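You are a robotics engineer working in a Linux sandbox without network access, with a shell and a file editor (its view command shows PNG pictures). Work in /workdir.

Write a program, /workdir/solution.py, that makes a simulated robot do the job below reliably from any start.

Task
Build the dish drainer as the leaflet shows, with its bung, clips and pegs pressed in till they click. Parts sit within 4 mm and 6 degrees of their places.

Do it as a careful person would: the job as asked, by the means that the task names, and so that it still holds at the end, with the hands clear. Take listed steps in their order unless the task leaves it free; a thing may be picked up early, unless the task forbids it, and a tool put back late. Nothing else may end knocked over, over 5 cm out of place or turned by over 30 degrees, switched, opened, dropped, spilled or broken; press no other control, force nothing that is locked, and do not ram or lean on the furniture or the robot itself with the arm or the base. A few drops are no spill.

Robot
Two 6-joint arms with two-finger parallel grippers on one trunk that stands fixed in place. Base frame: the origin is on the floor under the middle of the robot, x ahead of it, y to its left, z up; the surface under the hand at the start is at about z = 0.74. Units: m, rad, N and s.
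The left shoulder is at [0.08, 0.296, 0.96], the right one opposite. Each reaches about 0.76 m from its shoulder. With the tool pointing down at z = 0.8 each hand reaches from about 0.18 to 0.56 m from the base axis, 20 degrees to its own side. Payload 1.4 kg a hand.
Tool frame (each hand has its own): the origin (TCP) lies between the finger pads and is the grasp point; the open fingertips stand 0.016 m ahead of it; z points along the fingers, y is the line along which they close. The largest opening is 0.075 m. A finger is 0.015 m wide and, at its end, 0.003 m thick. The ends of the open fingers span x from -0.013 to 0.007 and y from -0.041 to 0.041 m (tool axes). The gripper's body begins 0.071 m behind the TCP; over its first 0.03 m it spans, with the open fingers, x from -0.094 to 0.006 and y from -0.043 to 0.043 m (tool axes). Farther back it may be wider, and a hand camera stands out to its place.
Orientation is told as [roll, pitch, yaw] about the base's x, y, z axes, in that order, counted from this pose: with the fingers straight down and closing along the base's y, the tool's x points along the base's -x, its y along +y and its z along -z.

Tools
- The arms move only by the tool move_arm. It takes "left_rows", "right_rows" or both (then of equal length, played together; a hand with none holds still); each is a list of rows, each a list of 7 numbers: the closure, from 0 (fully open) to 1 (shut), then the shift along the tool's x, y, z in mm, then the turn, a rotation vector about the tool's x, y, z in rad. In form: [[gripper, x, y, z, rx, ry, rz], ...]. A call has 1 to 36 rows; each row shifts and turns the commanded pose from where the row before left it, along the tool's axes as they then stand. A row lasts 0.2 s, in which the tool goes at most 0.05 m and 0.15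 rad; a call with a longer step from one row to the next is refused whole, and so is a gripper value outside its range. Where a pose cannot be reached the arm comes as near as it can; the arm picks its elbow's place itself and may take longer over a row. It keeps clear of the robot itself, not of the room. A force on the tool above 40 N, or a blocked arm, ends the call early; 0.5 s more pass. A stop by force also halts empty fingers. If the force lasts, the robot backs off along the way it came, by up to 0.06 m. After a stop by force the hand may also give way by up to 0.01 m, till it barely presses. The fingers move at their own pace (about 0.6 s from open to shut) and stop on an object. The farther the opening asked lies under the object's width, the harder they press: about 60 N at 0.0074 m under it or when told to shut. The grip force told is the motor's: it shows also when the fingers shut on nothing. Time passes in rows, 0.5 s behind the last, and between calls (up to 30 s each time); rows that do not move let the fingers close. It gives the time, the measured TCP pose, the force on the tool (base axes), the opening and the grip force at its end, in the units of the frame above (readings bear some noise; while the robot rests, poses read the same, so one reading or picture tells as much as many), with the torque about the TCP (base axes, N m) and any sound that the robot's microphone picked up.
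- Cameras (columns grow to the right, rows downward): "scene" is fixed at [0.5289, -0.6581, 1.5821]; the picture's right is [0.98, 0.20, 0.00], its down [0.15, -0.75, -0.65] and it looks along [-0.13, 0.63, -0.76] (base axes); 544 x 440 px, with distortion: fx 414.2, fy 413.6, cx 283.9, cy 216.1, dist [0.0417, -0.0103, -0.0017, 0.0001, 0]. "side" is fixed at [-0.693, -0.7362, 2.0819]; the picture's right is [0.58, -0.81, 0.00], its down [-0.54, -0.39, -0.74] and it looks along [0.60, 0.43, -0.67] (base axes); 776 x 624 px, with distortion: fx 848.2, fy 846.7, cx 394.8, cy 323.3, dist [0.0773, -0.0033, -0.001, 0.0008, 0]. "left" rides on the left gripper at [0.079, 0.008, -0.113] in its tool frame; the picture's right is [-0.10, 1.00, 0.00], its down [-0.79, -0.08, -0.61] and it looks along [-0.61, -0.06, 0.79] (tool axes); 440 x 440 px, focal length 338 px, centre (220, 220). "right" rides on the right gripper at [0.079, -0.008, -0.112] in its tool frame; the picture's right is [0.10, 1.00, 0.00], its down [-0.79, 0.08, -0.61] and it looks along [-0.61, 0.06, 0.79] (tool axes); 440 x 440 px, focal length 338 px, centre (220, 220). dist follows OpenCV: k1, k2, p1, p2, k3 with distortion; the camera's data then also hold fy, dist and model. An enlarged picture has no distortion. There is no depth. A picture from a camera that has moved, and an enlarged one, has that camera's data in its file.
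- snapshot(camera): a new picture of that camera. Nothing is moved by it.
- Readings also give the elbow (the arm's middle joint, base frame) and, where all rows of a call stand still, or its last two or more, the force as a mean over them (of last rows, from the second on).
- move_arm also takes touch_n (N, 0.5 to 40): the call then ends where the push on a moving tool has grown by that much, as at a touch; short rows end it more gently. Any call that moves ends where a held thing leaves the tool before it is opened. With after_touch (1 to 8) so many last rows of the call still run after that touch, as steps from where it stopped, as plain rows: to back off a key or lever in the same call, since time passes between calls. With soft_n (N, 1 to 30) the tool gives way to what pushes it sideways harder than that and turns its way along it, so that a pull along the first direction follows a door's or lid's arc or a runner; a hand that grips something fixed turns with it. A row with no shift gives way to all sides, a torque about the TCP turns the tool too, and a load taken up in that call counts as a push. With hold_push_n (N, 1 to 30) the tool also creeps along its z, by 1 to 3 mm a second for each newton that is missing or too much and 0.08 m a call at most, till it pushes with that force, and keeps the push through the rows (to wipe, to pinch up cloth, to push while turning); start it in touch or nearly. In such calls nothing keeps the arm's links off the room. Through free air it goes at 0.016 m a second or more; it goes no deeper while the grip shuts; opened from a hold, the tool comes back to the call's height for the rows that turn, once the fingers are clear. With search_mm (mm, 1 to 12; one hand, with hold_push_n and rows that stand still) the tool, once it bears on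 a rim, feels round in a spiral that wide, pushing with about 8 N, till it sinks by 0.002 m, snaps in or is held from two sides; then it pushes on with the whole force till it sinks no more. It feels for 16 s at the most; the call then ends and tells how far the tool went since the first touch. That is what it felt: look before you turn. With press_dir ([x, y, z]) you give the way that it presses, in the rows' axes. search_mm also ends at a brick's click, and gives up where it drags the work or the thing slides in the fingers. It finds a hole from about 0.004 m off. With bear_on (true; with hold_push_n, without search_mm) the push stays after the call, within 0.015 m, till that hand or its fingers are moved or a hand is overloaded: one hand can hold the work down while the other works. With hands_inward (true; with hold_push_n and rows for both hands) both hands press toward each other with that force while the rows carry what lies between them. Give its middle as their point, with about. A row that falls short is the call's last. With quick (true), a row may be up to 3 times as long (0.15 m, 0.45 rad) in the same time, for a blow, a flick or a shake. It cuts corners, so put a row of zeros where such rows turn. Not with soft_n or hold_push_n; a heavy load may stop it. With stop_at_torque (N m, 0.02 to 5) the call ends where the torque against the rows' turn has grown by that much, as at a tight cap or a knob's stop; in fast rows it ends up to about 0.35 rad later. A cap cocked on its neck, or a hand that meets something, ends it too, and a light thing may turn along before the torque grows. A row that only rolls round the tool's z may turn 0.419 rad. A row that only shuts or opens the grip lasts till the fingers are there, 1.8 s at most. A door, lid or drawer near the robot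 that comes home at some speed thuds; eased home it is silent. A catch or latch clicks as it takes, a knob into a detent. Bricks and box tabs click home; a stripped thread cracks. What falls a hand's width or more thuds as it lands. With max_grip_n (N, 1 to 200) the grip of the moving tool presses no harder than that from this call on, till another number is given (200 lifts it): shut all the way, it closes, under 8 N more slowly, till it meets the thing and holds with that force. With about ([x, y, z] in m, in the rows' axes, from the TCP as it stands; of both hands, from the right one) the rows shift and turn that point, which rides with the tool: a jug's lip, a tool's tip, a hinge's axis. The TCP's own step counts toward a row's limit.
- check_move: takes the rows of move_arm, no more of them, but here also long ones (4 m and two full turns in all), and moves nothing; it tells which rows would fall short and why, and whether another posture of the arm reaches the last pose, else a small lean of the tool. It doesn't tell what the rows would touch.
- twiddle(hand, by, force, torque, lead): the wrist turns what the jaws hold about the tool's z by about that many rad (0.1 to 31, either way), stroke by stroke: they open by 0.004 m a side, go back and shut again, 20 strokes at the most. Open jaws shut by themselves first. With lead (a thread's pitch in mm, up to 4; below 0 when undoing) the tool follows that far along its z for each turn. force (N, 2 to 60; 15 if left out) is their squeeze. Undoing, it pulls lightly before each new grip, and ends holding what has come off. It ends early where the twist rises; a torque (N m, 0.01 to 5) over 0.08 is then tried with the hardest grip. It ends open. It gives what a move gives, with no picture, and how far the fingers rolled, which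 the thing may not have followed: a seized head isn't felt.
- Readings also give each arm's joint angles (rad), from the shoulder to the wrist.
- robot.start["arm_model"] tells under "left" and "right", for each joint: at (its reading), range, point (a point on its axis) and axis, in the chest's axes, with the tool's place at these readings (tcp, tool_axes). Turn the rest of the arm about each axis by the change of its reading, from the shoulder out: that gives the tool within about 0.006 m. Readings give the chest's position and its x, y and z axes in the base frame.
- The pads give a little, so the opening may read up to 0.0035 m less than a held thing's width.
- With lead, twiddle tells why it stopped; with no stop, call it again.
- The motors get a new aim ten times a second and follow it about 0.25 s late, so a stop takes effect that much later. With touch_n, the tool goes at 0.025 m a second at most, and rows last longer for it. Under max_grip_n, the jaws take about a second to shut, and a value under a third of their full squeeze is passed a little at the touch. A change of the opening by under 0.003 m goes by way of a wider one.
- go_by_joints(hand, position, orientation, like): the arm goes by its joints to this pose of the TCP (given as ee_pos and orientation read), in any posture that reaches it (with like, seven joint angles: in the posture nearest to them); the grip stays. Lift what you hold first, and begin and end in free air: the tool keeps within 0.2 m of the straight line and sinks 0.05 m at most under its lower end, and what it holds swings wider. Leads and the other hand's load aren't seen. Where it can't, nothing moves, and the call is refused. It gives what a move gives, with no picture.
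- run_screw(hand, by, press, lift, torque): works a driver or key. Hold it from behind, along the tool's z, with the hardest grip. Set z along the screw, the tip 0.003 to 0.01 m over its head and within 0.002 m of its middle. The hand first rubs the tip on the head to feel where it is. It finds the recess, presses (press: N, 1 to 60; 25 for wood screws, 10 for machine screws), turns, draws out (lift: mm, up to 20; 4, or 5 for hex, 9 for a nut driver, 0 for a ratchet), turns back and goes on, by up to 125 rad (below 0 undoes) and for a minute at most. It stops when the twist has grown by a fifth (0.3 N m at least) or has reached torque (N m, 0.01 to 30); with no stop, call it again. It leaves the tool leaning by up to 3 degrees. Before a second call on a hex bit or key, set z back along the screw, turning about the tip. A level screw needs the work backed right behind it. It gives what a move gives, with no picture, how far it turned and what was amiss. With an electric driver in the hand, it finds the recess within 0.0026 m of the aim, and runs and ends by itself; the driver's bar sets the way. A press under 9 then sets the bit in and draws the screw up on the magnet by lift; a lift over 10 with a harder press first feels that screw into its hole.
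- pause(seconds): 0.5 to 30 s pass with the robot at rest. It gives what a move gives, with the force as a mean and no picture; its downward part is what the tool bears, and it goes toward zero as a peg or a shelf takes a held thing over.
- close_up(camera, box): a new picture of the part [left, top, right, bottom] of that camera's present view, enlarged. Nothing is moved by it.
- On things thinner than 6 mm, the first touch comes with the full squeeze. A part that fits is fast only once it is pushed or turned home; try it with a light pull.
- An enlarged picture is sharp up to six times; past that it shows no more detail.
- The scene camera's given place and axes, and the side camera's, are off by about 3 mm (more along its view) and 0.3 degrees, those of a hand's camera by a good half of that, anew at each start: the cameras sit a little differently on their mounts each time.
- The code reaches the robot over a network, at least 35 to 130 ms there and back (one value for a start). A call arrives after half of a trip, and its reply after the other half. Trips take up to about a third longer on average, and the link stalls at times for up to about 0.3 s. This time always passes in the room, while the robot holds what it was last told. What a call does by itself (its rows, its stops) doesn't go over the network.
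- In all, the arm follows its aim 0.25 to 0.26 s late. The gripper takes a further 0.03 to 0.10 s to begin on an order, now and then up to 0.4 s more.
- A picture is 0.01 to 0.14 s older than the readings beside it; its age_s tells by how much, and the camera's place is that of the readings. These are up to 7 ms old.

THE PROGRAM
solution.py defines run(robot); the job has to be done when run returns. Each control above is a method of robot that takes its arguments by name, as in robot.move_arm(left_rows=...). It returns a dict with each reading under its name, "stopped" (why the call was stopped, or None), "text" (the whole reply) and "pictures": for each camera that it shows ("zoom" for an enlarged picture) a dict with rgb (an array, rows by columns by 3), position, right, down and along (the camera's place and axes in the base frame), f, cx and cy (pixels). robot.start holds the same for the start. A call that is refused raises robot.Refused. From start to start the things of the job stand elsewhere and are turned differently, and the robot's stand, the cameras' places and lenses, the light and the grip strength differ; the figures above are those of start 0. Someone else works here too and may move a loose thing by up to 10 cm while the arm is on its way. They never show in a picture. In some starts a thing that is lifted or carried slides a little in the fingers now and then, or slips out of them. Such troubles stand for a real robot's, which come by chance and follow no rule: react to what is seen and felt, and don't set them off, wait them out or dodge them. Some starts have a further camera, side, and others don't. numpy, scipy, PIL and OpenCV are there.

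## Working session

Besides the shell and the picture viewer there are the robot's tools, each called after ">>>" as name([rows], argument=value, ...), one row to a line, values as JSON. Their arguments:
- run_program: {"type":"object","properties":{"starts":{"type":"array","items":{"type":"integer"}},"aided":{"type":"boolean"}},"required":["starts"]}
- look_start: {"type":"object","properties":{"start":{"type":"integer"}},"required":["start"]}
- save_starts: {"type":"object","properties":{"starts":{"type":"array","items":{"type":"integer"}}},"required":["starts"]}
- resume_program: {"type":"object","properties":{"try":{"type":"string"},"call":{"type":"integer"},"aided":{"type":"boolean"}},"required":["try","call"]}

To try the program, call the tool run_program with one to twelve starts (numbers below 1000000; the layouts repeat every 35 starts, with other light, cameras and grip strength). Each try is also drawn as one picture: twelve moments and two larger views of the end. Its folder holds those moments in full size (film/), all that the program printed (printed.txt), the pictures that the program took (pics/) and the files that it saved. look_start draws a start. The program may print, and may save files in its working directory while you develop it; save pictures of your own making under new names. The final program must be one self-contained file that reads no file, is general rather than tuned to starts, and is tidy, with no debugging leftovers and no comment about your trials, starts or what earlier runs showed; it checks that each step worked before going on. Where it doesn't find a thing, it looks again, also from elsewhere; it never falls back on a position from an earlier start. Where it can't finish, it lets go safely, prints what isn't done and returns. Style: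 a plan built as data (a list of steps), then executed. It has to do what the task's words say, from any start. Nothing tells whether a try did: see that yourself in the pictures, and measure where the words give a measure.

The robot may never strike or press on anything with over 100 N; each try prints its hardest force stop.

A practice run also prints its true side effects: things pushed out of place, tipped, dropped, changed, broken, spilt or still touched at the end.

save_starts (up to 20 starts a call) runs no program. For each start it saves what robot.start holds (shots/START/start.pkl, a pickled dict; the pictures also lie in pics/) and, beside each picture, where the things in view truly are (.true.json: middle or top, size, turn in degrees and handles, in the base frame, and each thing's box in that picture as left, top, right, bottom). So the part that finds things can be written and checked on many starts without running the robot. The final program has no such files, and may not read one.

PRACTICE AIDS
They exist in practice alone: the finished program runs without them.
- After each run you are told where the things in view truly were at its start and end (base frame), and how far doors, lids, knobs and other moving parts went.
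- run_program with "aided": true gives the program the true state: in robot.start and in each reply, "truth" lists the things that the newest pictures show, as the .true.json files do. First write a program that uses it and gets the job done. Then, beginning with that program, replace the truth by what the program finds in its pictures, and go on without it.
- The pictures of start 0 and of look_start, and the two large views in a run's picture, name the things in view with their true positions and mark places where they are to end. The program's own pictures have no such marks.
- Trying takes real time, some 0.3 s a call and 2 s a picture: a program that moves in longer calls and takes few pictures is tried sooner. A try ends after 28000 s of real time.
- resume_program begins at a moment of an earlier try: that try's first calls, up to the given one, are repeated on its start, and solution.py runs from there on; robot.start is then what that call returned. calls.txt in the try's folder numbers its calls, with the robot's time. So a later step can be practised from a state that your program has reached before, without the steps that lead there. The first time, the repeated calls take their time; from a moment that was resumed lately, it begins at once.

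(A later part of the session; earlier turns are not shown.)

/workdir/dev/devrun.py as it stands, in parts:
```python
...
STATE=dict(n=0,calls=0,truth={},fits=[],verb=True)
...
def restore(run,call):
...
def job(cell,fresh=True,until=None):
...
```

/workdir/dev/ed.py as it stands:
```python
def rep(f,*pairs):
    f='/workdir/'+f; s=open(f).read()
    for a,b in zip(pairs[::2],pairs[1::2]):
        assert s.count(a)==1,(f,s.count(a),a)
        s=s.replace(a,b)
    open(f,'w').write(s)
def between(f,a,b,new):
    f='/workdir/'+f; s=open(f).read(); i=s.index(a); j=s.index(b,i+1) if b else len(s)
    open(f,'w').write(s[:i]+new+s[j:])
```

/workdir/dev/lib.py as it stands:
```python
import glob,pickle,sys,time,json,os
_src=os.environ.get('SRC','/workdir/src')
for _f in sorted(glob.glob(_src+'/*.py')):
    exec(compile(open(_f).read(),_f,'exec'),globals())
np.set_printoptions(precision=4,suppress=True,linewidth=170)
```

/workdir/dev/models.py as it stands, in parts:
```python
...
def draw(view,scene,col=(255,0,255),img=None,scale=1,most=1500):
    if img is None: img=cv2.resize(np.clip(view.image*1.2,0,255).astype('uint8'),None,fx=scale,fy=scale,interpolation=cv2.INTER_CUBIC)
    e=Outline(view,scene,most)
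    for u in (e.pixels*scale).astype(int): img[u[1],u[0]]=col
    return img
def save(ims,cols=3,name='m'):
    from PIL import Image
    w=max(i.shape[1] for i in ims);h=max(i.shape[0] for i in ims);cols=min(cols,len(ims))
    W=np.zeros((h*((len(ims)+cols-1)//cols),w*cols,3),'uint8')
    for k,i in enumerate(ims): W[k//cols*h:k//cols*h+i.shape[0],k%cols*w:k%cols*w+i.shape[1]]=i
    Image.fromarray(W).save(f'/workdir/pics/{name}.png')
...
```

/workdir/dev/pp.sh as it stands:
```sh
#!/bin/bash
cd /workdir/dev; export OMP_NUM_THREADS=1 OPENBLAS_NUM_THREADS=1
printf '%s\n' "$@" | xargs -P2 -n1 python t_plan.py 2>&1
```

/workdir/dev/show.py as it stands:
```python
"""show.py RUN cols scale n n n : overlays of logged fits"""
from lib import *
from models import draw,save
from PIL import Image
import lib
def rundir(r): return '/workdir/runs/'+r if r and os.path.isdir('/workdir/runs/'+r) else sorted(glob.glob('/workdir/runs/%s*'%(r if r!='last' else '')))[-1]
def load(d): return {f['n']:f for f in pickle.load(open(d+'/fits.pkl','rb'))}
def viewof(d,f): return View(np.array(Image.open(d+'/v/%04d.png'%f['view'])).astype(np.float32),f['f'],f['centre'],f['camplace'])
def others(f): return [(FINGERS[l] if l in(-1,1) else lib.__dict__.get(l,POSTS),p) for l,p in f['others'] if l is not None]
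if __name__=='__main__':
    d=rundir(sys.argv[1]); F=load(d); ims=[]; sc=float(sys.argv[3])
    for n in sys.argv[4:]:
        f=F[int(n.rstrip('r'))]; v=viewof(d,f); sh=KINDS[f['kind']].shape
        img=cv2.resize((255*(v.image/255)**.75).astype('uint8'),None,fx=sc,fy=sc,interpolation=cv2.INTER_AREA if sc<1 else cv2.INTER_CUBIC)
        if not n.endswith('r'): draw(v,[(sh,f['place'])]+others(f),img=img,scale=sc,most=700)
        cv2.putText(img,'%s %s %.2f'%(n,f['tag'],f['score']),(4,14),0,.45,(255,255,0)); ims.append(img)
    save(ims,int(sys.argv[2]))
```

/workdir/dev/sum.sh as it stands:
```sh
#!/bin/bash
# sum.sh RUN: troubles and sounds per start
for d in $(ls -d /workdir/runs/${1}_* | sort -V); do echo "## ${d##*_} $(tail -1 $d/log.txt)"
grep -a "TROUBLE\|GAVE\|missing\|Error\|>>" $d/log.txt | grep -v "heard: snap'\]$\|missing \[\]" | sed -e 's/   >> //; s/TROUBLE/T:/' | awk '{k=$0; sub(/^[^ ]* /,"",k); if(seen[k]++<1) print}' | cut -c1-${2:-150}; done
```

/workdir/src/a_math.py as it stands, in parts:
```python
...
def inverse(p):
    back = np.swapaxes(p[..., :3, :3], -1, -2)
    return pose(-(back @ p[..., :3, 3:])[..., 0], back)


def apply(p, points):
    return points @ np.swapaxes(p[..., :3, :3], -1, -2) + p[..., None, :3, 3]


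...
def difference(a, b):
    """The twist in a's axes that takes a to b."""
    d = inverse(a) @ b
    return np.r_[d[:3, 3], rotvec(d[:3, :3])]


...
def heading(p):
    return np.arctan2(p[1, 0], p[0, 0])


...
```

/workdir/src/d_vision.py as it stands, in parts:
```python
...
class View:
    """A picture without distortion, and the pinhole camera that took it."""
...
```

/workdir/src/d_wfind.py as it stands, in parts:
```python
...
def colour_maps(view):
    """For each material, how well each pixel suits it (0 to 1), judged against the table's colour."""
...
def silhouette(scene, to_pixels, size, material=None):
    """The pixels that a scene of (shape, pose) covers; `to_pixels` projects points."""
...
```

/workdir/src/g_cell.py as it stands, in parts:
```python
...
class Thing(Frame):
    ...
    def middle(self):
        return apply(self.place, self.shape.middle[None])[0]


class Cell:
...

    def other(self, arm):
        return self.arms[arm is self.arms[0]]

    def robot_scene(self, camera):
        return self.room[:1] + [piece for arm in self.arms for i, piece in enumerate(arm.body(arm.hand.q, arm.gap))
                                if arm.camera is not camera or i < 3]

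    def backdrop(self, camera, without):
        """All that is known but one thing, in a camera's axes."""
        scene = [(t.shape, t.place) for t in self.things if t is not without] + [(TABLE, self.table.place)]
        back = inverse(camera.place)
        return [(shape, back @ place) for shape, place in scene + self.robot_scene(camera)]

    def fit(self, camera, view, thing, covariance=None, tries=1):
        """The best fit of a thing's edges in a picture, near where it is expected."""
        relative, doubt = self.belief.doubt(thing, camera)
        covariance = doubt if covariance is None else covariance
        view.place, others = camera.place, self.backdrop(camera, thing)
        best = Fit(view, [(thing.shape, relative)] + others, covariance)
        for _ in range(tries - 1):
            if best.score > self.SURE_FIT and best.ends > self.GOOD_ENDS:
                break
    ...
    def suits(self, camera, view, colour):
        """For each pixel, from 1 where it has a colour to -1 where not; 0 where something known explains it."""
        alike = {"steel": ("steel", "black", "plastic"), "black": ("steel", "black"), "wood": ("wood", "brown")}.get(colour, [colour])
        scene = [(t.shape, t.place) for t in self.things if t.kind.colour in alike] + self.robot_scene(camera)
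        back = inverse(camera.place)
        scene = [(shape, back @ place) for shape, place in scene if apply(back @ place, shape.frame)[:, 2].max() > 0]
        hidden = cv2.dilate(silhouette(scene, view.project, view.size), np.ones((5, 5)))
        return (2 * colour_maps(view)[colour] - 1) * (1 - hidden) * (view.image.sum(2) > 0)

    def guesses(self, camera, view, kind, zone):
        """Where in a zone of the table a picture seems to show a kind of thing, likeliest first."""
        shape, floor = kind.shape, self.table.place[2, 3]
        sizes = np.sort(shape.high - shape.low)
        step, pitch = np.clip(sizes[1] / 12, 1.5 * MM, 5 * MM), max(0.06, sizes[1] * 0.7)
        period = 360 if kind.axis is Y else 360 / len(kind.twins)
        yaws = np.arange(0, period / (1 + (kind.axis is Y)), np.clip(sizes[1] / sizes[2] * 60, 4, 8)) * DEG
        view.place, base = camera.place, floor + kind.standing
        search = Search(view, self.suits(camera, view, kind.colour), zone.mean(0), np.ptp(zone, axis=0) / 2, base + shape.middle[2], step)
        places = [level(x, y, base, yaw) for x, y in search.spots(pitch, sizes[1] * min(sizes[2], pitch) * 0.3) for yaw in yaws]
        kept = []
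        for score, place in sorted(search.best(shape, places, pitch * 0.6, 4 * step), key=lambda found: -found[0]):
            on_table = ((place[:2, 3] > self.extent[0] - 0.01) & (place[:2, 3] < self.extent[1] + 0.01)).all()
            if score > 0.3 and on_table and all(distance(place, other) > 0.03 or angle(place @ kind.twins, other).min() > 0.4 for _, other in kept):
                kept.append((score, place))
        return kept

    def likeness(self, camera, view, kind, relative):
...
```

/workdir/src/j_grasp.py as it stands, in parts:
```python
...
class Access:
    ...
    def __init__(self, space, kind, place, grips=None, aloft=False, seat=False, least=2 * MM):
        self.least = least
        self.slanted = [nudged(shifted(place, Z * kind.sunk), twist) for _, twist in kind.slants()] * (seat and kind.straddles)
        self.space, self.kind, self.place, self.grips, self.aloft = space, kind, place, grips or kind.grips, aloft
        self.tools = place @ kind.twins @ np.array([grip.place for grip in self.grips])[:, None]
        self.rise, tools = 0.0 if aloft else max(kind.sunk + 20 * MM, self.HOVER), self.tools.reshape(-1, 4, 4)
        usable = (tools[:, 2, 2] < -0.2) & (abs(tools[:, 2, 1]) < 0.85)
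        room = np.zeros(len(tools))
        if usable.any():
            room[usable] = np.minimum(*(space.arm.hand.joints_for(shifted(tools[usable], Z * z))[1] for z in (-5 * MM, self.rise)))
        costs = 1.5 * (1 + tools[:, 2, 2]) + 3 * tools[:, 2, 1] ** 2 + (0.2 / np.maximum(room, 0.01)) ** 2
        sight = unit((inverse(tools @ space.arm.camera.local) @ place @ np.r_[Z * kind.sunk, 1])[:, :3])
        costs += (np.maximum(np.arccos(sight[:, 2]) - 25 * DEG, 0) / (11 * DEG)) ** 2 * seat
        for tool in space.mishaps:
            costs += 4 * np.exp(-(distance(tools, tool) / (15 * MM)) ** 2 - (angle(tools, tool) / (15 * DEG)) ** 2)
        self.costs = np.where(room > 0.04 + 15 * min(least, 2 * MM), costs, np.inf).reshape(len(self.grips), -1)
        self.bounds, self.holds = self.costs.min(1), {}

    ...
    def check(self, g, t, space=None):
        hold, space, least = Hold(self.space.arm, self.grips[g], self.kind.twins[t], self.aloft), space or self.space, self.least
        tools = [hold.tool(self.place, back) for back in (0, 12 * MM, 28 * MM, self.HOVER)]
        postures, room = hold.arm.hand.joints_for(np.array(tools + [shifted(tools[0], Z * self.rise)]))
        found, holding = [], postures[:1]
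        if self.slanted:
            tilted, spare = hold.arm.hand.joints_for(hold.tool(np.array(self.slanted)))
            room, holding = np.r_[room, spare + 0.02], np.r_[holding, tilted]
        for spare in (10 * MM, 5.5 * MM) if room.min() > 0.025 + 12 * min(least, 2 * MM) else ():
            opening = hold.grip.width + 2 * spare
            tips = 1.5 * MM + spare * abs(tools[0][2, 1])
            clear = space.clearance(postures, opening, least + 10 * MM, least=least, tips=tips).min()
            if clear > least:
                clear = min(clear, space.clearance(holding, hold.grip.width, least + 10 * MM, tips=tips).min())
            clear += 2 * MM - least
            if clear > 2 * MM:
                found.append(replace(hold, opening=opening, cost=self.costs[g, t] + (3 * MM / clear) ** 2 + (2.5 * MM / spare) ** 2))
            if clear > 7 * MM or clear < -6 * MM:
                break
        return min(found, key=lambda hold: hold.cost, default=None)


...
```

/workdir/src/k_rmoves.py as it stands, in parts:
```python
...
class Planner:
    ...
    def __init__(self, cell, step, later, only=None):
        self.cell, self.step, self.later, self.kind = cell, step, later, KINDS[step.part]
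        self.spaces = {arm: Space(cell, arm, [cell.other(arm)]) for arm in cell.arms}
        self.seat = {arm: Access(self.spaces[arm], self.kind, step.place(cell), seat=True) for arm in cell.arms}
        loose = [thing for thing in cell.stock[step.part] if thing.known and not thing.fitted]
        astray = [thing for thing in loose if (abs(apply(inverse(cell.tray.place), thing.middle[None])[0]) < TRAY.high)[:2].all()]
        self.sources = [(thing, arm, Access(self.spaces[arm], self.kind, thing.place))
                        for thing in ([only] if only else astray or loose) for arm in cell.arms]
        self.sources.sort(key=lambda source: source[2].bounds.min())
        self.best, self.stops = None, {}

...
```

```bash
cd /workdir; cat > /tmp/e.py <<'E'
import sys; sys.path.insert(0,'/workdir/dev')
from ed import *
rep('src/j_grasp.py','''        self.least = least
''','''        self.seat, self.least = seat, least
''','''            if clear > least:
''','''            if self.seat and clear > least:
''')
E
python /tmp/e.py; cd dev; python t_now.py 026_start1 539;   python t_now.py 026_start6 334; python t_now.py 026_start17 101; cat ../src/d_wfind.py; cat t_find.py | head -40
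```

```text
handle_clip1 True [182.  67. 764.] 123
handle_clip1 right cost 7.6 [-22.   0.  42.] w10 z [-0.45  0.47 -0.76] relay [0.23   0.095  0.7397] 3.9s
long_clip0 True [189. -98. 748.] 69
long_clip0 left cost 10.6 [ 0.  0. 14.] w15 z [-0.52 -0.16 -0.84] relay [0.35   0.235  0.7397] 2.7s
bung0 True [ 185. -259.  752.] 0
bung0 right cost 1.8 [ 0.  0. 22.] w12 z [-0.42 -0.   -0.91]  0.8s

# ---------------------------------------------------------------- looking for things by colour and silhouette

def colour_maps(view):
    """For each material, how well each pixel suits it (0 to 1), judged against the table's colour."""
    logs = np.log(cv2.GaussianBlur(view.image, (0, 0), 0.9) + 8)

    def features(colour):
        red, green, blue = np.moveaxis(colour, -1, 0)
        return green - (red + blue) / 2, red - blue, (red + green + blue) / 3

    def above(value, limit, width):
        return (0.5 + 0.5 * np.tanh((value - limit) / width)).astype(np.float32)

    tint, warmth, light = features(logs)
    greenish = (tint > 0.07) & (abs(warmth - 0.1) < 0.22) & (light > 3.8)
    table = np.median(logs[greenish], 0) if greenish.mean() > 0.02 else np.median(light) + np.array([0.01, 0.07, -0.08])
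    tint, warmth, light = features(logs - table)
    blue = above(-warmth, 0.4, 0.12)
    green = above(tint - 0.16 * np.maximum(warmth - 0.05, 0), -0.06, 0.025) * (1 - blue)
    green *= above(light, -1.0, 0.15)
    black = above(-light, 0.15, 0.15) * above(-warmth, -0.25, 0.08) * (1 - blue) * (1 - green)
    wood = above(warmth, 0.2, 0.07) * (1 - green)
    grey = (1 - green) * (1 - blue) * above(-warmth, -0.3, 0.08)
    return {"table": green, "blue": blue, "black": black, "wood": wood, "steel": grey,
            "brown": wood * above(-light, 0.3, 0.25), "plastic": grey * above(light, -0.7, 0.2)}


def silhouette(scene, to_pixels, size, material=None):
    """The pixels that a scene of (shape, pose) covers; `to_pixels` projects points."""
    mask = np.zeros(size[::-1], np.uint8)
    for shape, place in scene:
        for solid in (solid for solid in shape.solids if material in (None, solid.material)):
            spots = to_pixels(apply(place, solid.corners))
            hull = cv2.convexHull(np.rint(np.clip(spots - 0.5, -2e4, 2e4) * 8).astype(np.int32))
            cv2.fillConvexPoly(mask, hull, 1, shift=3)
    return mask


class Search:
    """A picture laid flat on a level plane, in which a shape's silhouette is sought."""

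    def __init__(self, view, suits, middle, half, height, step):
        """`suits` runs from -1 (not its colour) through 0 (hidden) to 1."""
        self.eye, self.height, self.step = view.place[:3, 3], height, step
        self.corner, self.size = np.array(middle[:2]) - half, np.rint(2 * np.ones(2) * half / step).astype(int)
        cells = np.stack(np.meshgrid(*map(np.arange, self.size)), -1) + 0.5
        points = np.dstack([self.corner + cells * step, np.full(self.size[::-1], height)])
        spots = (view.project(apply(inverse(view.place), points)) - 0.5).astype(np.float32)
        self.flat = cv2.remap(suits, spots[..., 0], spots[..., 1], cv2.INTER_LINEAR, borderValue=0)

    def _to_cells(self, points):
        share = (self.eye[2] - self.height) / np.maximum(self.eye[2] - points[:, 2:], 0.02)
        return (self.eye[:2] + (points[:, :2] - self.eye[:2]) * share - self.corner) / self.step

    def best(self, shape, places, reach, rim):
        """Slide each pose by up to `reach` each way; gives the best (score, pose) of each, a perfect score being 1."""
        slide, ring = int(reach / self.step) + 1, max(2, round(rim / self.step))
        found = []
        for place in places:
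            spots = self._to_cells(apply(place, shape.corners))
            low = np.floor(spots.min(0)).astype(int) - ring - 1
            size = np.ceil(spots.max(0)).astype(int) + ring + 1 - low
            if size.max() > 400:
                continue
            patch = cv2.getRectSubPix(self.flat, tuple((size + 2 * slide).tolist()), tuple(low + (size - 1) / 2))
            inside = silhouette([(shape, place)], lambda points: self._to_cells(points) - low, size)
            around = cv2.dilate(inside, np.ones((2 * ring + 1,) * 2)) - inside
            pattern = (0.6 * inside / inside.sum() - 0.4 * around / around.sum()).astype(np.float32)
            _, score, _, at = cv2.minMaxLoc(cv2.matchTemplate(patch, pattern, cv2.TM_CCORR))
            found.append((score, shifted(place, np.r_[(np.array(at) - slide) * self.step, 0])))
        return found

    def spots(self, pitch, least_area):
        """Middles of the squares that hold enough of the colour."""
        cells = max(1, round(pitch / self.step))
        area = cv2.boxFilter((self.flat > 0.2).astype(np.float32), -1, (cells * 3 // 2,) * 2, normalize=False)
        rows, columns = np.nonzero(area[cells // 2::cells, cells // 2::cells] * self.step ** 2 > least_area)
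        return self.corner + (np.c_[columns, rows] * cells + cells // 2) * self.step
from tr import *
def sought(v,maps,shape,mat,yaws,z,step,pitch,least,rim,top=4,lo=(.15,-.65),hi=(.85,.65)):
    lo,hi=np.array(lo),np.array(hi)
    s=Search(v,maps[mat]*2-1,(lo+hi)/2,(hi-lo)/2,z+shape.middle[2],step)
    sp=s.spots(pitch,least)
    f=s.best(shape,[flat(x,y,z,a) for x,y in sp for a in yaws],pitch*.6,rim)
    f.sort(key=lambda a:-a[0]); out=[]
    for sc,p in f:
        if all(np.linalg.norm(p[:3,3]-q[:3,3])>.03 or abs(rotvec(p[:3,:3].T@q[:3,:3])[2])>.4 for _,q in out): out.append((sc,p))
        if len(out)==top: break
    return out,len(sp)
if __name__=='__main__':
  ims=[];res={}
  for n in map(int,sys.argv[1:]):
    v=View.of(start(n)['pictures']['scene']); maps=colour_maps(v); img=None; res[n]={}
    for name,shape,mat,yaws in (('tray',TRAY,'plastic',range(-30,31,5)),('holder',HOLDER,'wood',range(-30,31,5)),('cradle',CRADLE,'wood',range(-40,41,5)),('leaflet',LEAFLET,'plastic',range(-40,41,5))):
        t=time.time(); c,ns=sought(v,maps,shape,mat,yaws,.74,.005,.15,.008,.015,hi=(.95,.65))
        fs=[Fit(v,seen(v,[(shape,p),(TABLE,pose([0,0,.74]))]),spread(np.array([6,6,3]),np.array([.3,.3,3]))) for sc,p in c]
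        k=int(np.argmax([f.score+sc for f,(sc,p) in zip(fs,c)])); P=v.place@fs[k].place; res[n][name]=P
        print(n,name,ns,' '.join('%.2f/%.2f'%(sc,f.score) for f,(sc,p) in zip(fs,c)),P[:3,3].round(3),round(heading(P)/DEG),'%.1fs'%(time.time()-t))
        img=draw(v,[(shape,fs[k].place)],img=img)
    s=Search(v,maps['table'],(.55,0),np.array([.5,.9]),.74,.005)
    ys=np.flatnonzero((s.flat>.6).sum(1)>25)*.005-.9; xs=np.flatnonzero((s.flat>.6).sum(0)>40)*.005+.05
    print('   table',xs[[0,-1]],ys[[0,-1]])
    ims.append(img[40:400,60:500])
  save(ims,4); pickle.dump(res,open('fix.pkl','wb'))
```

```bash
cd /workdir; ls runs/026_start17/pics | sed -n '1,200p' | grep png | tr '\n' ' ' | cut -c1-900; grep -an "" runs/026_start17/calls.txt | sed -n 44,52p | cut -c1-120
```

```text
000_left.png 000_right.png 000_scene.png 000_side.png 004_zoom.png 005_zoom.png 006_zoom.png 007_zoom.png 008_zoom.png 009_zoom.png 011_zoom.png 012_zoom.png 013_zoom.png 014_zoom.png 015_zoom.png 018_left.png 019_left.png 023_left.png 025_left.png 028_left.png 029_zoom.png 033_left.png 037_right.png 038_right.png 042_zoom.png 044_right.png 047_right.png 048_zoom.png 052_right.png 055_zoom.png 056_zoom.png 057_zoom.png 058_zoom.png 059_zoom.png 060_zoom.png 061_zoom.png 062_zoom.png 063_zoom.png 064_zoom.png 065_zoom.png 066_zoom.png 068_zoom.png 069_zoom.png 070_zoom.png 071_zoom.png 072_zoom.png 073_zoom.png 074_zoom.png 075_zoom.png 076_zoom.png 077_zoom.png 079_zoom.png 080_zoom.png 081_zoom.png 083_zoom.png 084_zoom.png 085_zoom.png 086_zoom.png 089_right.png 090_zoom.png 092_right.png 093_zoom.png 094_zoom.png 097_right.png 099_right.png 103_left.png 105_left.png 110_zoom.png 113_z
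44:44 68.0 s close_up
45:45 68.2 s close_up
46:46 68.9 s close_up
47:47 69.7 s close_up
48:48 70.1 s close_up
49:49 70.3 s close_up
50:50 70.9 s close_up
51:51 71.1 s close_up
52:52 71.6 s close_up
```

```bash
cd /workdir; cat > dev/t_guess.py <<'E'
"""t_guess.py RUN call pic kind: the guesses in a saved picture, with the cell of a checkpoint"""
from devrun import *
from models import draw,save
STATE['log']=sys.stdout
run=sys.argv[1]; cell=restore(run,int(sys.argv[2])); kind=KINDS[sys.argv[4]]; f='/workdir/runs/%s/pics/%s'%(run,sys.argv[3]); J=json.load(open(f+'.json'))
J=J.get('camera',J); print({k:v for k,v in J.items() if k in('f','cx','cy')}); J['rgb']=np.array(Image.open(f+'.png'))[...,:3]; v=View.of(J); cam=cell.cameras[0]
zone=np.array([[.1,-.35],[.6,.25]]); G_=cell.guesses(cam,v,kind,zone)
img=(255*(v.image/255)**.6).astype('uint8'); img=cv2.resize(img,None,fx=1.5,fy=1.5)
for s,p in G_[:8]: print('%.2f'%s,p[:3,3],round(heading(p)/DEG)); draw(v,[(kind.shape,inverse(cam.place)@p)],img=img,scale=1.5)
m=cell.suits(cam,v,kind.colour); m=cv2.resize(np.dstack([(m*127+127).astype('uint8')]*3),None,fx=1.5,fy=1.5)
save([img,m],2)
E
cd dev; python t_guess.py 026_start17 88 055_zoom "long clip"
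```

```text
{'f': 1533.3, 'cx': 299.3, 'cy': 185.5}
0.42 [0.37   0.028  0.7399] 0
0.39 [0.457  0.0265 0.7399] 0
0.36 [0.415  0.1    0.7399] 0
0.32 [ 0.37   -0.185   0.7399] 0
0.31 [ 0.2275 -0.0455  0.7399] 176
```

View /workdir/pics/m.png

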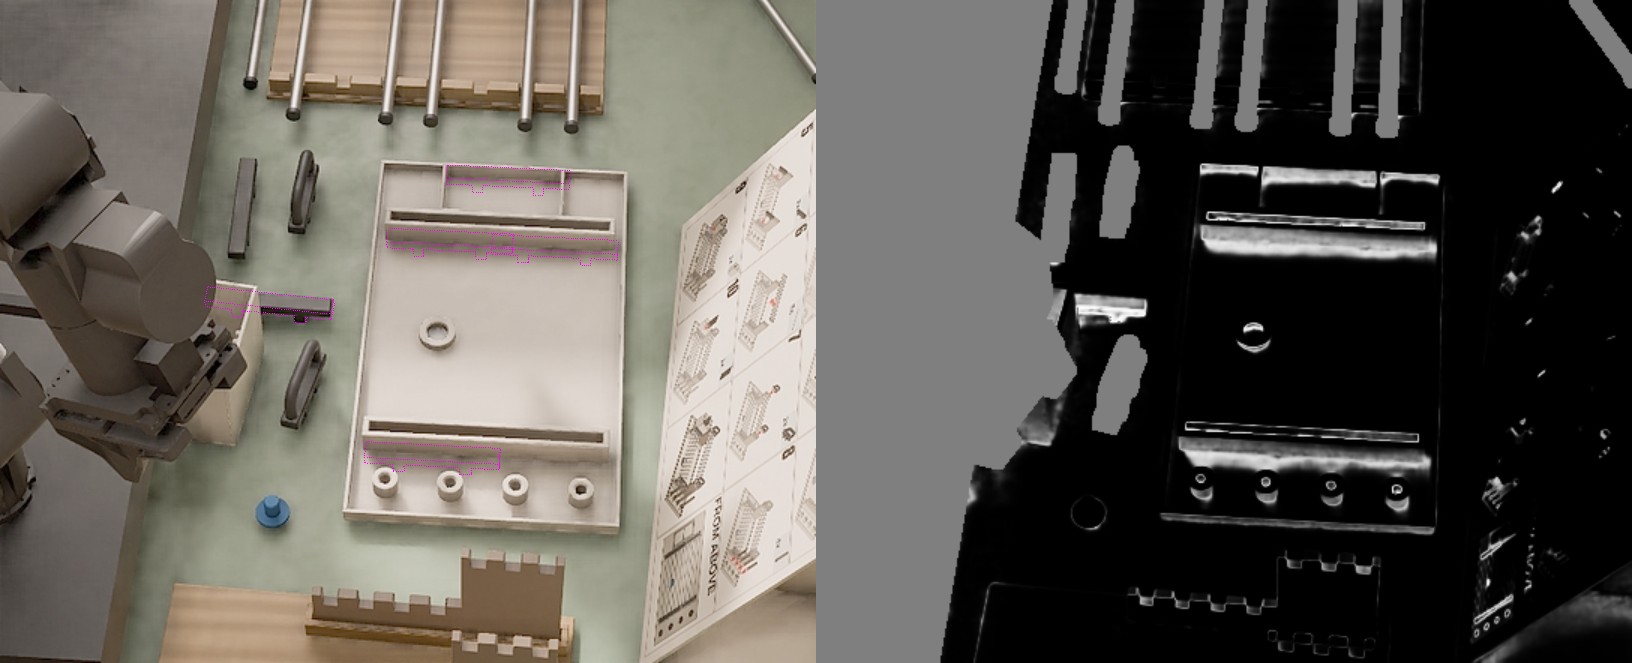

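```bash
cd /workdir; cat > /tmp/e.py <<'E'
import sys; sys.path.insert(0,'/workdir/dev')
from ed import *
between('src/g_cell.py','''        scene = [(t.shape, t.place) for t in self.things if t.kind.colour in alike]''','''    def guesses''','''        back = inverse(camera.place)

        def uncovered(scene):
            scene = [(shape, back @ place) for shape, place in scene if apply(back @ place, shape.frame)[:, 2].max() > 0]
            return 1.0 - cv2.dilate(silhouette(scene, view.project, view.size), np.ones((5, 5)))

        suits = np.maximum(2 * colour_maps(view)[colour] - 1, -uncovered([(t.shape, t.place) for t in self.things if t.kind.grips]))
        explained = [(t.shape, t.place) for t in self.things if t.kind.colour in alike] + self.robot_scene(camera)
        return (suits * uncovered(explained) * (view.image.sum(2) > 0)).astype(np.float32)

''')
rep('src/g_cell.py','''                kept.append((score, place))
        return kept
''','''                kept.append((score, place))
        return sorted(kept, key=lambda found: 0.2 * self.over_tray(found[1]) - found[0])
''',
'''    def other(self, arm):''','''    def over_tray(self, place):
        return self.tray.known and (abs((inverse(self.tray.place) @ place)[:2, 3]) < TRAY.high[:2]).all()

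    def other(self, arm):''')
rep('src/k_rmoves.py','''if (abs(apply(inverse(cell.tray.place), thing.middle[None])[0]) < TRAY.high)[:2].all()]''','''if cell.over_tray(thing.place)]''')
E
python /tmp/e.py; cd dev; python t_guess.py 026_start17 88 055_zoom "long clip"; cd ..; sed -i 's/^    pickle.dump(STATE\[.fits.\]/XX/' /dev/null; cat > solution.py <<'E'
import sys; sys.path.insert(0,'/workdir/dev')
from devrun import *
@wrap
def run(cell): job(cell)
E
```

```text
{'f': 1533.3, 'cx': 299.3, 'cy': 185.5}
0.31 [ 0.226  -0.0485  0.7399] 0
0.42 [0.37   0.028  0.7399] 0
0.39 [0.457  0.0265 0.7399] 0
0.36 [0.415  0.1    0.7399] 0
0.32 [ 0.37   -0.185   0.7399] 0
sed: couldn't edit /dev/null: not a regular file
```

```bash
cd /workdir/dev; cat > t_slip.py <<'E'
from show import *
for d in sorted(sum((glob.glob('/workdir/runs/%s_*'%r) for r in sys.argv[1:]),[])):
    if not os.path.exists(d+'/fits.pkl'): continue
    F=load(d); out=[]; n=0
    for f in F.values():
        if f['held'] and f['cam'] in HANDS and f['score']>.5:
            n+=1; sh=KINDS[f['kind']].shape; dd=np.linalg.norm(apply(f['place'],sh.middle[None])-apply(f['rel'],sh.middle[None])); a=difference(f['rel'],f['place'])
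            ax=KINDS[f['kind']].axis; a[3:]*=1 if ax is None else 1-ax
            if dd>.004 or np.linalg.norm(a[3:])>4*DEG: out.append('%d:%s/%.0fmm/%.0fd/%.2f'%(f['call'],f['tag'],dd*1e3,np.linalg.norm(a[3:])/DEG,f['score']))
    print(d[-11:],n,*out)
E
python t_slip.py 026 023 | cut -c1-400
```

```text
/023_start1 29 134:side1/10mm/17d/0.65 143:side1/2mm/7d/0.62 149:side1/6mm/4d/0.50 232:side0/9mm/4d/0.66 235:side0/1mm/7d/0.58
023_start10 17 110:side1/2mm/8d/0.80 137:side0/5mm/2d/0.53 146:side0/7mm/13d/0.64
/023_start2 198 384:rod5/11mm/5d/0.61 387:rod5/17mm/3d/0.56 390:rod5/12mm/5d/0.53 393:rod5/8mm/4d/0.60 462:rod4/10mm/5d/0.67 471:rod4/8mm/4d/0.58 474:rod4/5mm/3d/0.66 489:rod4/6mm/6d/0.65 492:rod4/7mm/5d/0.62 501:rod4/4mm/3d/0.58 507:rod4/4mm/2d/0.61 510:rod4/4mm/3d/0.55 516:rod4/5mm/3d/0.58 609:rod4/7mm/4d/0.65 612:rod4/7mm/4d/0.52 621:rod4/12mm/8d/0.62 636:rod4/11mm/7d/0.63 749:rod4/10mm/7d/0.61
/023_start3 0
/023_start4 59 161:side1/12mm/5d/0.74 216:rod1/6mm/2d/0.56 237:rod2/6mm/3d/0.52
/023_start5 55 204:rod1/19mm/7d/0.54 255:rod3/17mm/6d/0.57 261:rod3/3mm/5d/0.58
/023_start6 32 193:side1/5mm/2d/0.58 199:side1/11mm/4d/0.66 202:side1/5mm/5d/0.58 208:side1/6mm/5d/0.71 245:side0/5mm/3d/0.50 248:side0/12mm/9d/0.58 254:side0/6mm/1d/0.59 254:side0/7mm/3d/0.56
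/023_start7 105 355:rod1/7mm/2d/0.58 358:rod1/9mm/5d/0.59 361:rod1/10mm/5d/0.51
/023_start8 0
/023_start9 57 253:rod2/4mm/1d/0.54 379:rod4/13mm/0d/0.58 385:rod4/7mm/6d/0.55 388:rod4/7mm/2d/0.51
/026_start1 81
026_start17 0
026_start18 173 206:rod1/8mm/1d/0.50
/026_start2 128
026_start22 138 167:side0/4mm/1d/0.53 496:rod6/6mm/3d/0.51
/026_start3 39
/026_start6 44 203:rod1/10mm/3d/0.50 289:rod0/4mm/1d/0.51
/026_start8 35
```

>>> run_program(starts=[1,3,6,8,17,23,4,5])

```text
start 1: the program ran to its end; ended at 1116 s after 769 calls; force stops 0; side effects: none; picture: runs/029_start1/film.png
truly, at the start (base frame, m): rack side middle [0.428, -0.201, 0.808], turned -85.0 degrees; rack side middle [0.433, -0.266, 0.808], turned -85.0 degrees; rack rod middle [0.246, 0.445, 0.761], turned -88.0 degrees; rack rod middle [0.186, 0.411, 0.746], turned -90.0 degrees; rack rod middle [0.326, 0.448, 0.761], turned -88.0 degrees; rack rod middle [0.365, 0.449, 0.761], turned -88.0 degrees; rack rod middle [0.406, 0.451, 0.761], turned -88.0 degrees; rack rod middle [0.446, 0.452, 0.761], turned -88.0 degrees; rack rod middle [0.575, 0.446, 0.75], turned 153.0 degrees; cutlery pot middle [0.256, -0.25, 0.79], turned 167.0 degrees; pot divider middle [0.279, -0.339, 0.798], turned -85.0 degrees; drain bung middle [0.27, -0.044, 0.752], turned 44.0 degrees; long clip middle [0.202, 0.216, 0.749], turned 156.0 degrees; handle clip middle [0.276, 0.19, 0.765], turned -10.0 degrees; long clip middle [0.245, 0.067, 0.749], turned 11.0 degrees; handle clip middle [0.183, 0.066, 0.765], turned 33.0 degrees
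truly, at the end (base frame, m): rack side middle [0.409, -0.02, 0.805], turned -90.0 degrees; rack side middle [0.409, 0.188, 0.805], turned -90.0 degrees; rack rod middle [0.358, 0.085, 0.787], turned 90.0 degrees; rack rod middle [0.439, 0.085, 0.857], turned 90.0 degrees; rack rod middle [0.41, 0.084, 0.787], turned 90.0 degrees; rack rod middle [0.384, 0.085, 0.787], turned 90.0 degrees; rack rod middle [0.332, 0.085, 0.787], turned 90.0 degrees; rack rod middle [0.487, 0.085, 0.857], turned 90.0 degrees; rack rod middle [0.463, 0.084, 0.857], turned 90.0 degrees; cutlery pot middle [0.409, 0.231, 0.787], turned -90.0 degrees; pot divider middle [0.409, 0.231, 0.799], turned -90.0 degrees; drain bung middle [0.365, 0.085, 0.758], turned 73.0 degrees; long clip middle [0.371, 0.189, 0.795], turned 90.0 degrees; handle clip middle [0.463, -0.02, 0.881], turned -90.0 degrees; long clip middle [0.371, -0.02, 0.795], turned 90.0 degrees; handle clip middle [0.463, 0.186, 0.881], turned 91.0 degrees

start 3: the program ran to its end; ended at 82 s after 63 calls; force stops 0; side effects: none; picture: runs/029_start3/film.png
truly, at the start (base frame, m): rack side middle [0.54, -0.215, 0.808], turned -90.0 degrees; rack side middle [0.54, -0.28, 0.808], turned -90.0 degrees; rack rod middle [0.48, 0.402, 0.761], turned -94.0 degrees; rack rod middle [0.52, 0.4, 0.761], turned -94.0 degrees; rack rod middle [0.56, 0.397, 0.761], turned -94.0 degrees; rack rod middle [0.599, 0.394, 0.761], turned -94.0 degrees; rack rod middle [0.375, 0.373, 0.746], turned 87.0 degrees; rack rod middle [0.68, 0.388, 0.761], turned -94.0 degrees; rack rod middle [0.72, 0.385, 0.761], turned -94.0 degrees; cutlery pot middle [0.362, -0.468, 0.782], turned 21.0 degrees; pot divider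 middle [0.38, -0.34, 0.798], turned -90.0 degrees; drain bung middle [0.691, -0.279, 0.752], turned -23.0 degrees; long clip middle [0.341, 0.121, 0.749], turned 11.0 degrees; handle clip middle [0.399, 0.096, 0.765], turned 2.0 degrees; long clip middle [0.412, -0.094, 0.749], turned 179.0 degrees; handle clip middle [0.383, 0.002, 0.765], turned 124.0 degrees
truly, at the end (base frame, m): rack side middle [0.54, -0.215, 0.808], turned -90.0 degrees; rack side middle [0.54, -0.28, 0.808], turned -90.0 degrees; rack rod middle [0.48, 0.402, 0.761], turned -94.0 degrees; rack rod middle [0.52, 0.4, 0.761], turned -94.0 degrees; rack rod middle [0.56, 0.397, 0.761], turned -94.0 degrees; rack rod middle [0.599, 0.394, 0.761], turned -94.0 degrees; rack rod middle [0.375, 0.373, 0.746], turned 87.0 degrees; rack rod middle [0.68, 0.388, 0.761], turned -94.0 degrees; rack rod middle [0.72, 0.385, 0.761], turned -94.0 degrees; cutlery pot middle [0.362, -0.468, 0.782], turned 21.0 degrees; pot divider middle [0.38, -0.34, 0.798], turned -90.0 degrees; drain bung middle [0.691, -0.279, 0.752], turned -23.0 degrees; long clip middle [0.341, 0.121, 0.749], turned 11.0 degrees; handle clip middle [0.399, 0.096, 0.765], turned 2.0 degrees; long clip middle [0.412, -0.094, 0.749], turned 179.0 degrees; handle clip middle [0.383, 0.002, 0.765], turned 124.0 degrees

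start 6: the program ran to its end; ended at 514 s after 349 calls; force stops 0; side effects: none; picture: runs/029_start6/film.png
truly, at the start (base frame, m): rack side middle [0.39, -0.215, 0.808], turned -90.0 degrees; rack side middle [0.39, -0.28, 0.808], turned -90.0 degrees; rack rod middle [0.238, 0.386, 0.761], turned -97.0 degrees; rack rod middle [0.187, 0.447, 0.746], turned -89.0 degrees; rack rod middle [0.317, 0.376, 0.761], turned -97.0 degrees; rack rod middle [0.367, 0.448, 0.761], turned -101.0 degrees; rack rod middle [0.396, 0.365, 0.761], turned -97.0 degrees; rack rod middle [0.436, 0.36, 0.761], turned -97.0 degrees; rack rod middle [0.557, 0.397, 0.75], turned 53.0 degrees; cutlery pot middle [0.351, -0.47, 0.782], turned 117.0 degrees; pot divider middle [0.23, -0.34, 0.798], turned -90.0 degrees; drain bung middle [0.258, -0.151, 0.752], turned -161.0 degrees; long clip middle [0.243, 0.185, 0.749], turned -16.0 degrees; handle clip middle [0.241, -0.038, 0.765], turned -3.0 degrees; long clip middle [0.191, -0.099, 0.749], turned -21.0 degrees; handle clip middle [0.254, 0.068, 0.765], turned 153.0 degrees
truly, at the end (base frame, m): rack side middle [0.41, -0.07, 0.805], turned -90.0 degrees; rack side middle [0.409, 0.14, 0.805], turned -90.0 degrees; rack rod middle [0.238, 0.386, 0.761], turned -97.0 degrees; rack rod middle [0.187, 0.447, 0.746], turned -89.0 degrees; rack rod middle [0.332, 0.035, 0.787], turned 90.0 degrees; rack rod middle [0.367, 0.448, 0.761], turned -101.0 degrees; rack rod middle [0.385, 0.034, 0.787], turned 90.0 degrees; rack rod middle [0.359, 0.035, 0.787], turned 90.0 degrees; rack rod middle [0.411, 0.035, 0.787], turned -90.0 degrees; cutlery pot middle [0.351, -0.47, 0.782], turned 117.0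 degrees; pot divider middle [0.23, -0.341, 0.798], turned -90.0 degrees; drain bung middle [0.365, 0.035, 0.758], turned -56.0 degrees; long clip middle [0.372, -0.07, 0.795], turned -90.0 degrees; handle clip middle [0.241, -0.038, 0.765], turned -3.0 degrees; long clip middle [0.182, -0.07, 0.749], turned -25.0 degrees; handle clip middle [0.254, 0.068, 0.765], turned 153.0 degrees

start 8: the program ran to its end; ended at 81 s after 64 calls; force stops 0; side effects: none; picture: runs/029_start8/film.png
truly, at the start (base frame, m): rack side middle [0.519, -0.27, 0.808], turned -91.0 degrees; rack side middle [0.518, -0.335, 0.808], turned -91.0 degrees; rack rod middle [0.326, 0.325, 0.746], turned -89.0 degrees; rack rod middle [0.435, 0.297, 0.761], turned -77.0 degrees; rack rod middle [0.474, 0.306, 0.761], turned -77.0 degrees; rack rod middle [0.511, 0.315, 0.761], turned -77.0 degrees; rack rod middle [0.552, 0.324, 0.761], turned -77.0 degrees; rack rod middle [0.59, 0.333, 0.761], turned -77.0 degrees; rack rod middle [0.629, 0.342, 0.761], turned -77.0 degrees; cutlery pot middle [0.73, -0.479, 0.782], turned 17.0 degrees; pot divider middle [0.357, -0.391, 0.798], turned -91.0 degrees; drain bung middle [0.687, -0.27, 0.752], turned 88.0 degrees; long clip middle [0.374, 0.035, 0.749], turned 63.0 degrees; handle clip middle [0.355, -0.066, 0.765], turned -47.0 degrees; long clip middle [0.519, -0.22, 0.749], turned 90.0 degrees; handle clip middle [0.413, -0.119, 0.765], turned -179.0 degrees
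truly, at the end (base frame, m): rack side middle [0.519, -0.27, 0.808], turned -91.0 degrees; rack side middle [0.518, -0.335, 0.808], turned -91.0 degrees; rack rod middle [0.326, 0.325, 0.746], turned -89.0 degrees; rack rod middle [0.435, 0.297, 0.761], turned -77.0 degrees; rack rod middle [0.474, 0.306, 0.761], turned -77.0 degrees; rack rod middle [0.511, 0.315, 0.761], turned -77.0 degrees; rack rod middle [0.552, 0.324, 0.761], turned -77.0 degrees; rack rod middle [0.59, 0.333, 0.761], turned -77.0 degrees; rack rod middle [0.629, 0.342, 0.761], turned -77.0 degrees; cutlery pot middle [0.73, -0.479, 0.782], turned 17.0 degrees; pot divider middle [0.357, -0.391, 0.798], turned -91.0 degrees; drain bung middle [0.687, -0.27, 0.752], turned 88.0 degrees; long clip middle [0.374, 0.035, 0.749], turned 63.0 degrees; handle clip middle [0.355, -0.066, 0.765], turned -47.0 degrees; long clip middle [0.519, -0.22, 0.749], turned 90.0 degrees; handle clip middle [0.413, -0.119, 0.765], turned -179.0 degrees

start 17: the program ran to its end; ended at 1203 s after 817 calls; force stops 1, the hardest at 40 N; side effects: none; picture: runs/029_start17/film.png
truly, at the start (base frame, m): rack side middle [0.383, -0.338, 0.808], turned -92.0 degrees; rack side middle [0.381, -0.403, 0.808], turned -92.0 degrees; rack rod middle [0.226, 0.265, 0.761], turned -90.0 degrees; rack rod middle [0.181, 0.312, 0.746], turned 90.0 degrees; rack rod middle [0.306, 0.265, 0.761], turned -90.0 degrees; rack rod middle [0.344, 0.265, 0.761], turned -90.0 degrees; rack rod middle [0.63, 0.337, 0.746], turned -63.0 degrees; rack rod middle [0.426, 0.265, 0.761], turned -90.0 degrees; rack rod middle [0.466, 0.265, 0.761], turned -90.0 degrees; cutlery pot middle [0.198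, -0.129, 0.782], turned -7.0 degrees; pot divider middle [0.219, -0.458, 0.798], turned -92.0 degrees; drain bung middle [0.251, -0.241, 0.752], turned 167.0 degrees; long clip middle [0.193, 0.052, 0.749], turned 1.0 degrees; handle clip middle [0.243, 0.065, 0.765], turned -4.0 degrees; long clip middle [0.226, -0.047, 0.749], turned -91.0 degrees; handle clip middle [0.264, -0.13, 0.765], turned -13.0 degrees
truly, at the end (base frame, m): rack side middle [0.41, 0.04, 0.805], turned -90.0 degrees; rack side middle [0.41, -0.17, 0.805], turned -90.0 degrees; rack rod middle [0.488, -0.066, 0.857], turned -90.0 degrees; rack rod middle [0.44, -0.066, 0.857], turned 90.0 degrees; rack rod middle [0.359, -0.066, 0.787], turned -90.0 degrees; rack rod middle [0.411, -0.066, 0.787], turned -90.0 degrees; rack rod middle [0.464, -0.066, 0.857], turned 90.0 degrees; rack rod middle [0.385, -0.066, 0.787], turned -90.0 degrees; rack rod middle [0.333, -0.066, 0.787], turned -90.0 degrees; cutlery pot middle [0.409, 0.08, 0.787], turned 90.0 degrees; pot divider middle [0.41, 0.08, 0.799], turned -90.0 degrees; drain bung middle [0.365, -0.065, 0.758], turned -89.0 degrees; long clip middle [0.372, -0.17, 0.795], turned -90.0 degrees; handle clip middle [0.464, -0.17, 0.881], turned -90.0 degrees; long clip middle [0.372, 0.04, 0.795], turned 90.0 degrees; handle clip middle [0.464, 0.04, 0.881], turned 90.0 degrees

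start 23: the program ran to its end; ended at 1230 s after 845 calls; force stops 0; side effects: none; picture: runs/029_start23/film.png
truly, at the start (base frame, m): rack side middle [0.569, -0.26, 0.808], turned -82.0 degrees; rack side middle [0.579, -0.324, 0.808], turned -82.0 degrees; rack rod middle [0.322, 0.124, 0.746], turned 89.0 degrees; rack rod middle [0.406, 0.383, 0.761], turned -95.0 degrees; rack rod middle [0.446, 0.379, 0.761], turned -95.0 degrees; rack rod middle [0.484, 0.376, 0.761], turned -95.0 degrees; rack rod middle [0.525, 0.373, 0.761], turned -95.0 degrees; rack rod middle [0.565, 0.37, 0.761], turned -95.0 degrees; rack rod middle [0.773, 0.381, 0.746], turned -136.0 degrees; cutlery pot middle [0.335, -0.239, 0.786], turned 9.0 degrees; pot divider middle [0.429, -0.407, 0.798], turned -82.0 degrees; drain bung middle [0.363, -0.142, 0.752], turned -75.0 degrees; long clip middle [0.37, 0.12, 0.749], turned 4.0 degrees; handle clip middle [0.416, 0.188, 0.765], turned -19.0 degrees; long clip middle [0.374, -0.029, 0.749], turned -3.0 degrees; handle clip middle [0.42, -0.097, 0.765], turned -170.0 degrees
truly, at the end (base frame, m): rack side middle [0.559, 0.14, 0.805], turned -90.0 degrees; rack side middle [0.56, -0.07, 0.805], turned -90.0 degrees; rack rod middle [0.56, 0.036, 0.787], turned 90.0 degrees; rack rod middle [0.534, 0.035, 0.787], turned 90.0 degrees; rack rod middle [0.509, 0.035, 0.787], turned 90.0 degrees; rack rod middle [0.482, 0.035, 0.787], turned 90.0 degrees; rack rod middle [0.638, 0.035, 0.857], turned 90.0 degrees; rack rod middle [0.613, 0.035, 0.857], turned 90.0 degrees; rack rod middle [0.589, 0.035, 0.857], turned 90.0 degrees; cutlery pot middle [0.559, 0.18, 0.787], turned 90.0 degrees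; pot divider middle [0.559, 0.179, 0.799], turned 90.0 degrees; drain bung middle [0.515, 0.035, 0.758], turned -68.0 degrees; long clip middle [0.521, 0.14, 0.795], turned 90.0 degrees; handle clip middle [0.613, 0.14, 0.881], turned -90.0 degrees; long clip middle [0.522, -0.07, 0.795], turned -90.0 degrees; handle clip middle [0.614, -0.07, 0.881], turned 90.0 degrees

start 4: the program ran to its end; ended at 1162 s after 772 calls; force stops 0; side effects: none; picture: runs/029_start4/film.png
truly, at the start (base frame, m): rack side middle [0.39, -0.115, 0.808], turned -90.0 degrees; rack side middle [0.39, -0.18, 0.808], turned -90.0 degrees; rack rod middle [0.199, 0.486, 0.761], turned -86.0 degrees; rack rod middle [0.239, 0.489, 0.761], turned -86.0 degrees; rack rod middle [0.279, 0.492, 0.761], turned -86.0 degrees; rack rod middle [0.318, 0.495, 0.761], turned -86.0 degrees; rack rod middle [0.359, 0.498, 0.761], turned -86.0 degrees; rack rod middle [0.399, 0.501, 0.761], turned -86.0 degrees; rack rod middle [0.515, 0.546, 0.75], turned 56.0 degrees; cutlery pot middle [0.605, -0.199, 0.782], turned 13.0 degrees; pot divider middle [0.23, -0.24, 0.798], turned -90.0 degrees; drain bung middle [0.26, 0.172, 0.752], turned 45.0 degrees; long clip middle [0.246, 0.269, 0.749], turned 174.0 degrees; handle clip middle [0.19, 0.191, 0.765], turned 18.0 degrees; long clip middle [0.231, 0.054, 0.749], turned 18.0 degrees; handle clip middle [0.2, -0.056, 0.765], turned -97.0 degrees
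truly, at the end (base frame, m): rack side middle [0.409, 0.24, 0.805], turned -90.0 degrees; rack side middle [0.409, 0.03, 0.805], turned -90.0 degrees; rack rod middle [0.411, 0.134, 0.787], turned 90.0 degrees; rack rod middle [0.384, 0.134, 0.787], turned 90.0 degrees; rack rod middle [0.359, 0.134, 0.787], turned 90.0 degrees; rack rod middle [0.333, 0.134, 0.787], turned 90.0 degrees; rack rod middle [0.488, 0.135, 0.857], turned 90.0 degrees; rack rod middle [0.463, 0.135, 0.857], turned 90.0 degrees; rack rod middle [0.439, 0.135, 0.857], turned -90.0 degrees; cutlery pot middle [0.409, 0.28, 0.787], turned 90.0 degrees; pot divider middle [0.409, 0.281, 0.799], turned -90.0 degrees; drain bung middle [0.365, 0.135, 0.758], turned -24.0 degrees; long clip middle [0.371, 0.24, 0.795], turned 90.0 degrees; handle clip middle [0.463, 0.029, 0.881], turned 90.0 degrees; long clip middle [0.371, 0.03, 0.795], turned 90.0 degrees; handle clip middle [0.463, 0.24, 0.881], turned 90.0 degrees

start 5: the program ran to its end; ended at 1208 s after 771 calls; force stops 0; side effects: none; picture: runs/029_start5/film.png
truly, at the start (base frame, m): rack side middle [0.475, -0.194, 0.808], turned -89.0 degrees; rack side middle [0.477, -0.259, 0.808], turned -89.0 degrees; rack rod middle [0.33, 0.357, 0.761], turned -82.0 degrees; rack rod middle [0.257, 0.429, 0.746], turned 87.0 degrees; rack rod middle [0.409, 0.368, 0.761], turned -82.0 degrees; rack rod middle [0.448, 0.373, 0.761], turned -82.0 degrees; rack rod middle [0.489, 0.379, 0.761], turned -82.0 degrees; rack rod middle [0.528, 0.384, 0.761], turned -82.0 degrees; rack rod middle [0.682, 0.396, 0.746], turned -58.0 degrees; cutlery pot middle [0.379, -0.441, 0.782], turned -95.0 degrees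; pot divider middle [0.318, -0.324, 0.798], turned -89.0 degrees; drain bung middle [0.338, -0.026, 0.752], turned -51.0 degrees; long clip middle [0.263, 0.198, 0.749], turned 8.0 degrees; handle clip middle [0.325, -0.134, 0.765], turned 96.0 degrees; long clip middle [0.29, 0.056, 0.749], turned -7.0 degrees; handle clip middle [0.356, 0.073, 0.765], turned 21.0 degrees
truly, at the end (base frame, m): rack side middle [0.51, -0.07, 0.805], turned -90.0 degrees; rack side middle [0.509, 0.14, 0.805], turned -90.0 degrees; rack rod middle [0.51, 0.035, 0.787], turned 90.0 degrees; rack rod middle [0.484, 0.035, 0.787], turned -90.0 degrees; rack rod middle [0.459, 0.034, 0.787], turned 90.0 degrees; rack rod middle [0.433, 0.035, 0.787], turned 90.0 degrees; rack rod middle [0.588, 0.035, 0.857], turned 90.0 degrees; rack rod middle [0.563, 0.035, 0.857], turned 90.0 degrees; rack rod middle [0.539, 0.035, 0.857], turned 90.0 degrees; cutlery pot middle [0.51, 0.18, 0.787], turned -90.0 degrees; pot divider middle [0.51, 0.18, 0.799], turned -90.0 degrees; drain bung middle [0.465, 0.035, 0.758], turned 149.0 degrees; long clip middle [0.471, 0.14, 0.795], turned 90.0 degrees; handle clip middle [0.563, 0.14, 0.881], turned 90.0 degrees; long clip middle [0.472, -0.07, 0.795], turned -90.0 degrees; handle clip middle [0.564, -0.07, 0.881], turned -90.0 degrees
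```

```bash
cd /workdir; dev/sum.sh 029; grep -a UNDONE runs/029*/log.txt | cut -c1-90
```

```text
## start1 [769] real time 2098 cpu 120
## start3 [63] real time 302 cpu 96
[63] T: no bung is within reach
[63] GAVE UP no bung is within reach
## start4 [772] real time 2148 cpu 141
[441] T: the handle clip is not where it was
## start5 [771] real time 2182 cpu 124
[72] T: the bung is not where it was
## start6 [349] real time 1119 cpu 126
[341] T: the long clip is not where it was
[349] T: no long clip is within reach
[349] GAVE UP no long clip is within reach
## start8 [64] real time 304 cpu 101
[64] T: no bung is within reach
[64] GAVE UP no bung is within reach
## start17 [817] real time 2188 cpu 155
[100] missing ['long_clip1']
[355] T: no long clip is within reach
[416] ['right hand out of reach, approached as far as the arm can: row 31 (row 31: the arm would meet the other arm; short by 0.013 m and 0.017 rad)']
[416] T: the right arm was stopped on its way
[492] ['stops so far: 1, the hardest at 40 N', 'stopped in row 2 (left hand): the force on the tool passed its limit at 40 N (the readings are from af
[493] ['stops so far: 1, the hardest at 40 N']
[588] ['heard: snap', 'stops so far: 1, the hardest at 40 N']
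## start23 [845] real time 2239 cpu 136
[237] T: the rod is not where it was
[380] T: the long clip is not where it was
runs/029_start1/log.txt:[769] UNDONE []
runs/029_start17/log.txt:[817] UNDONE []
runs/029_start23/log.txt:[845] UNDONE []
runs/029_start3/log.txt:[63] UNDONE ['bung', 'side', 'side', 'rod', 'rod', 'rod', 'rod', '
runs/029_start4/log.txt:[772] UNDONE []
runs/029_start5/log.txt:[771] UNDONE []
runs/029_start6/log.txt:[349] UNDONE ['long clip', 'rod', 'rod', 'rod', 'handle clip', 'ha
runs/029_start8/log.txt:[64] UNDONE ['bung', 'side', 'side', 'rod', 'rod', 'rod', 'rod', '
```

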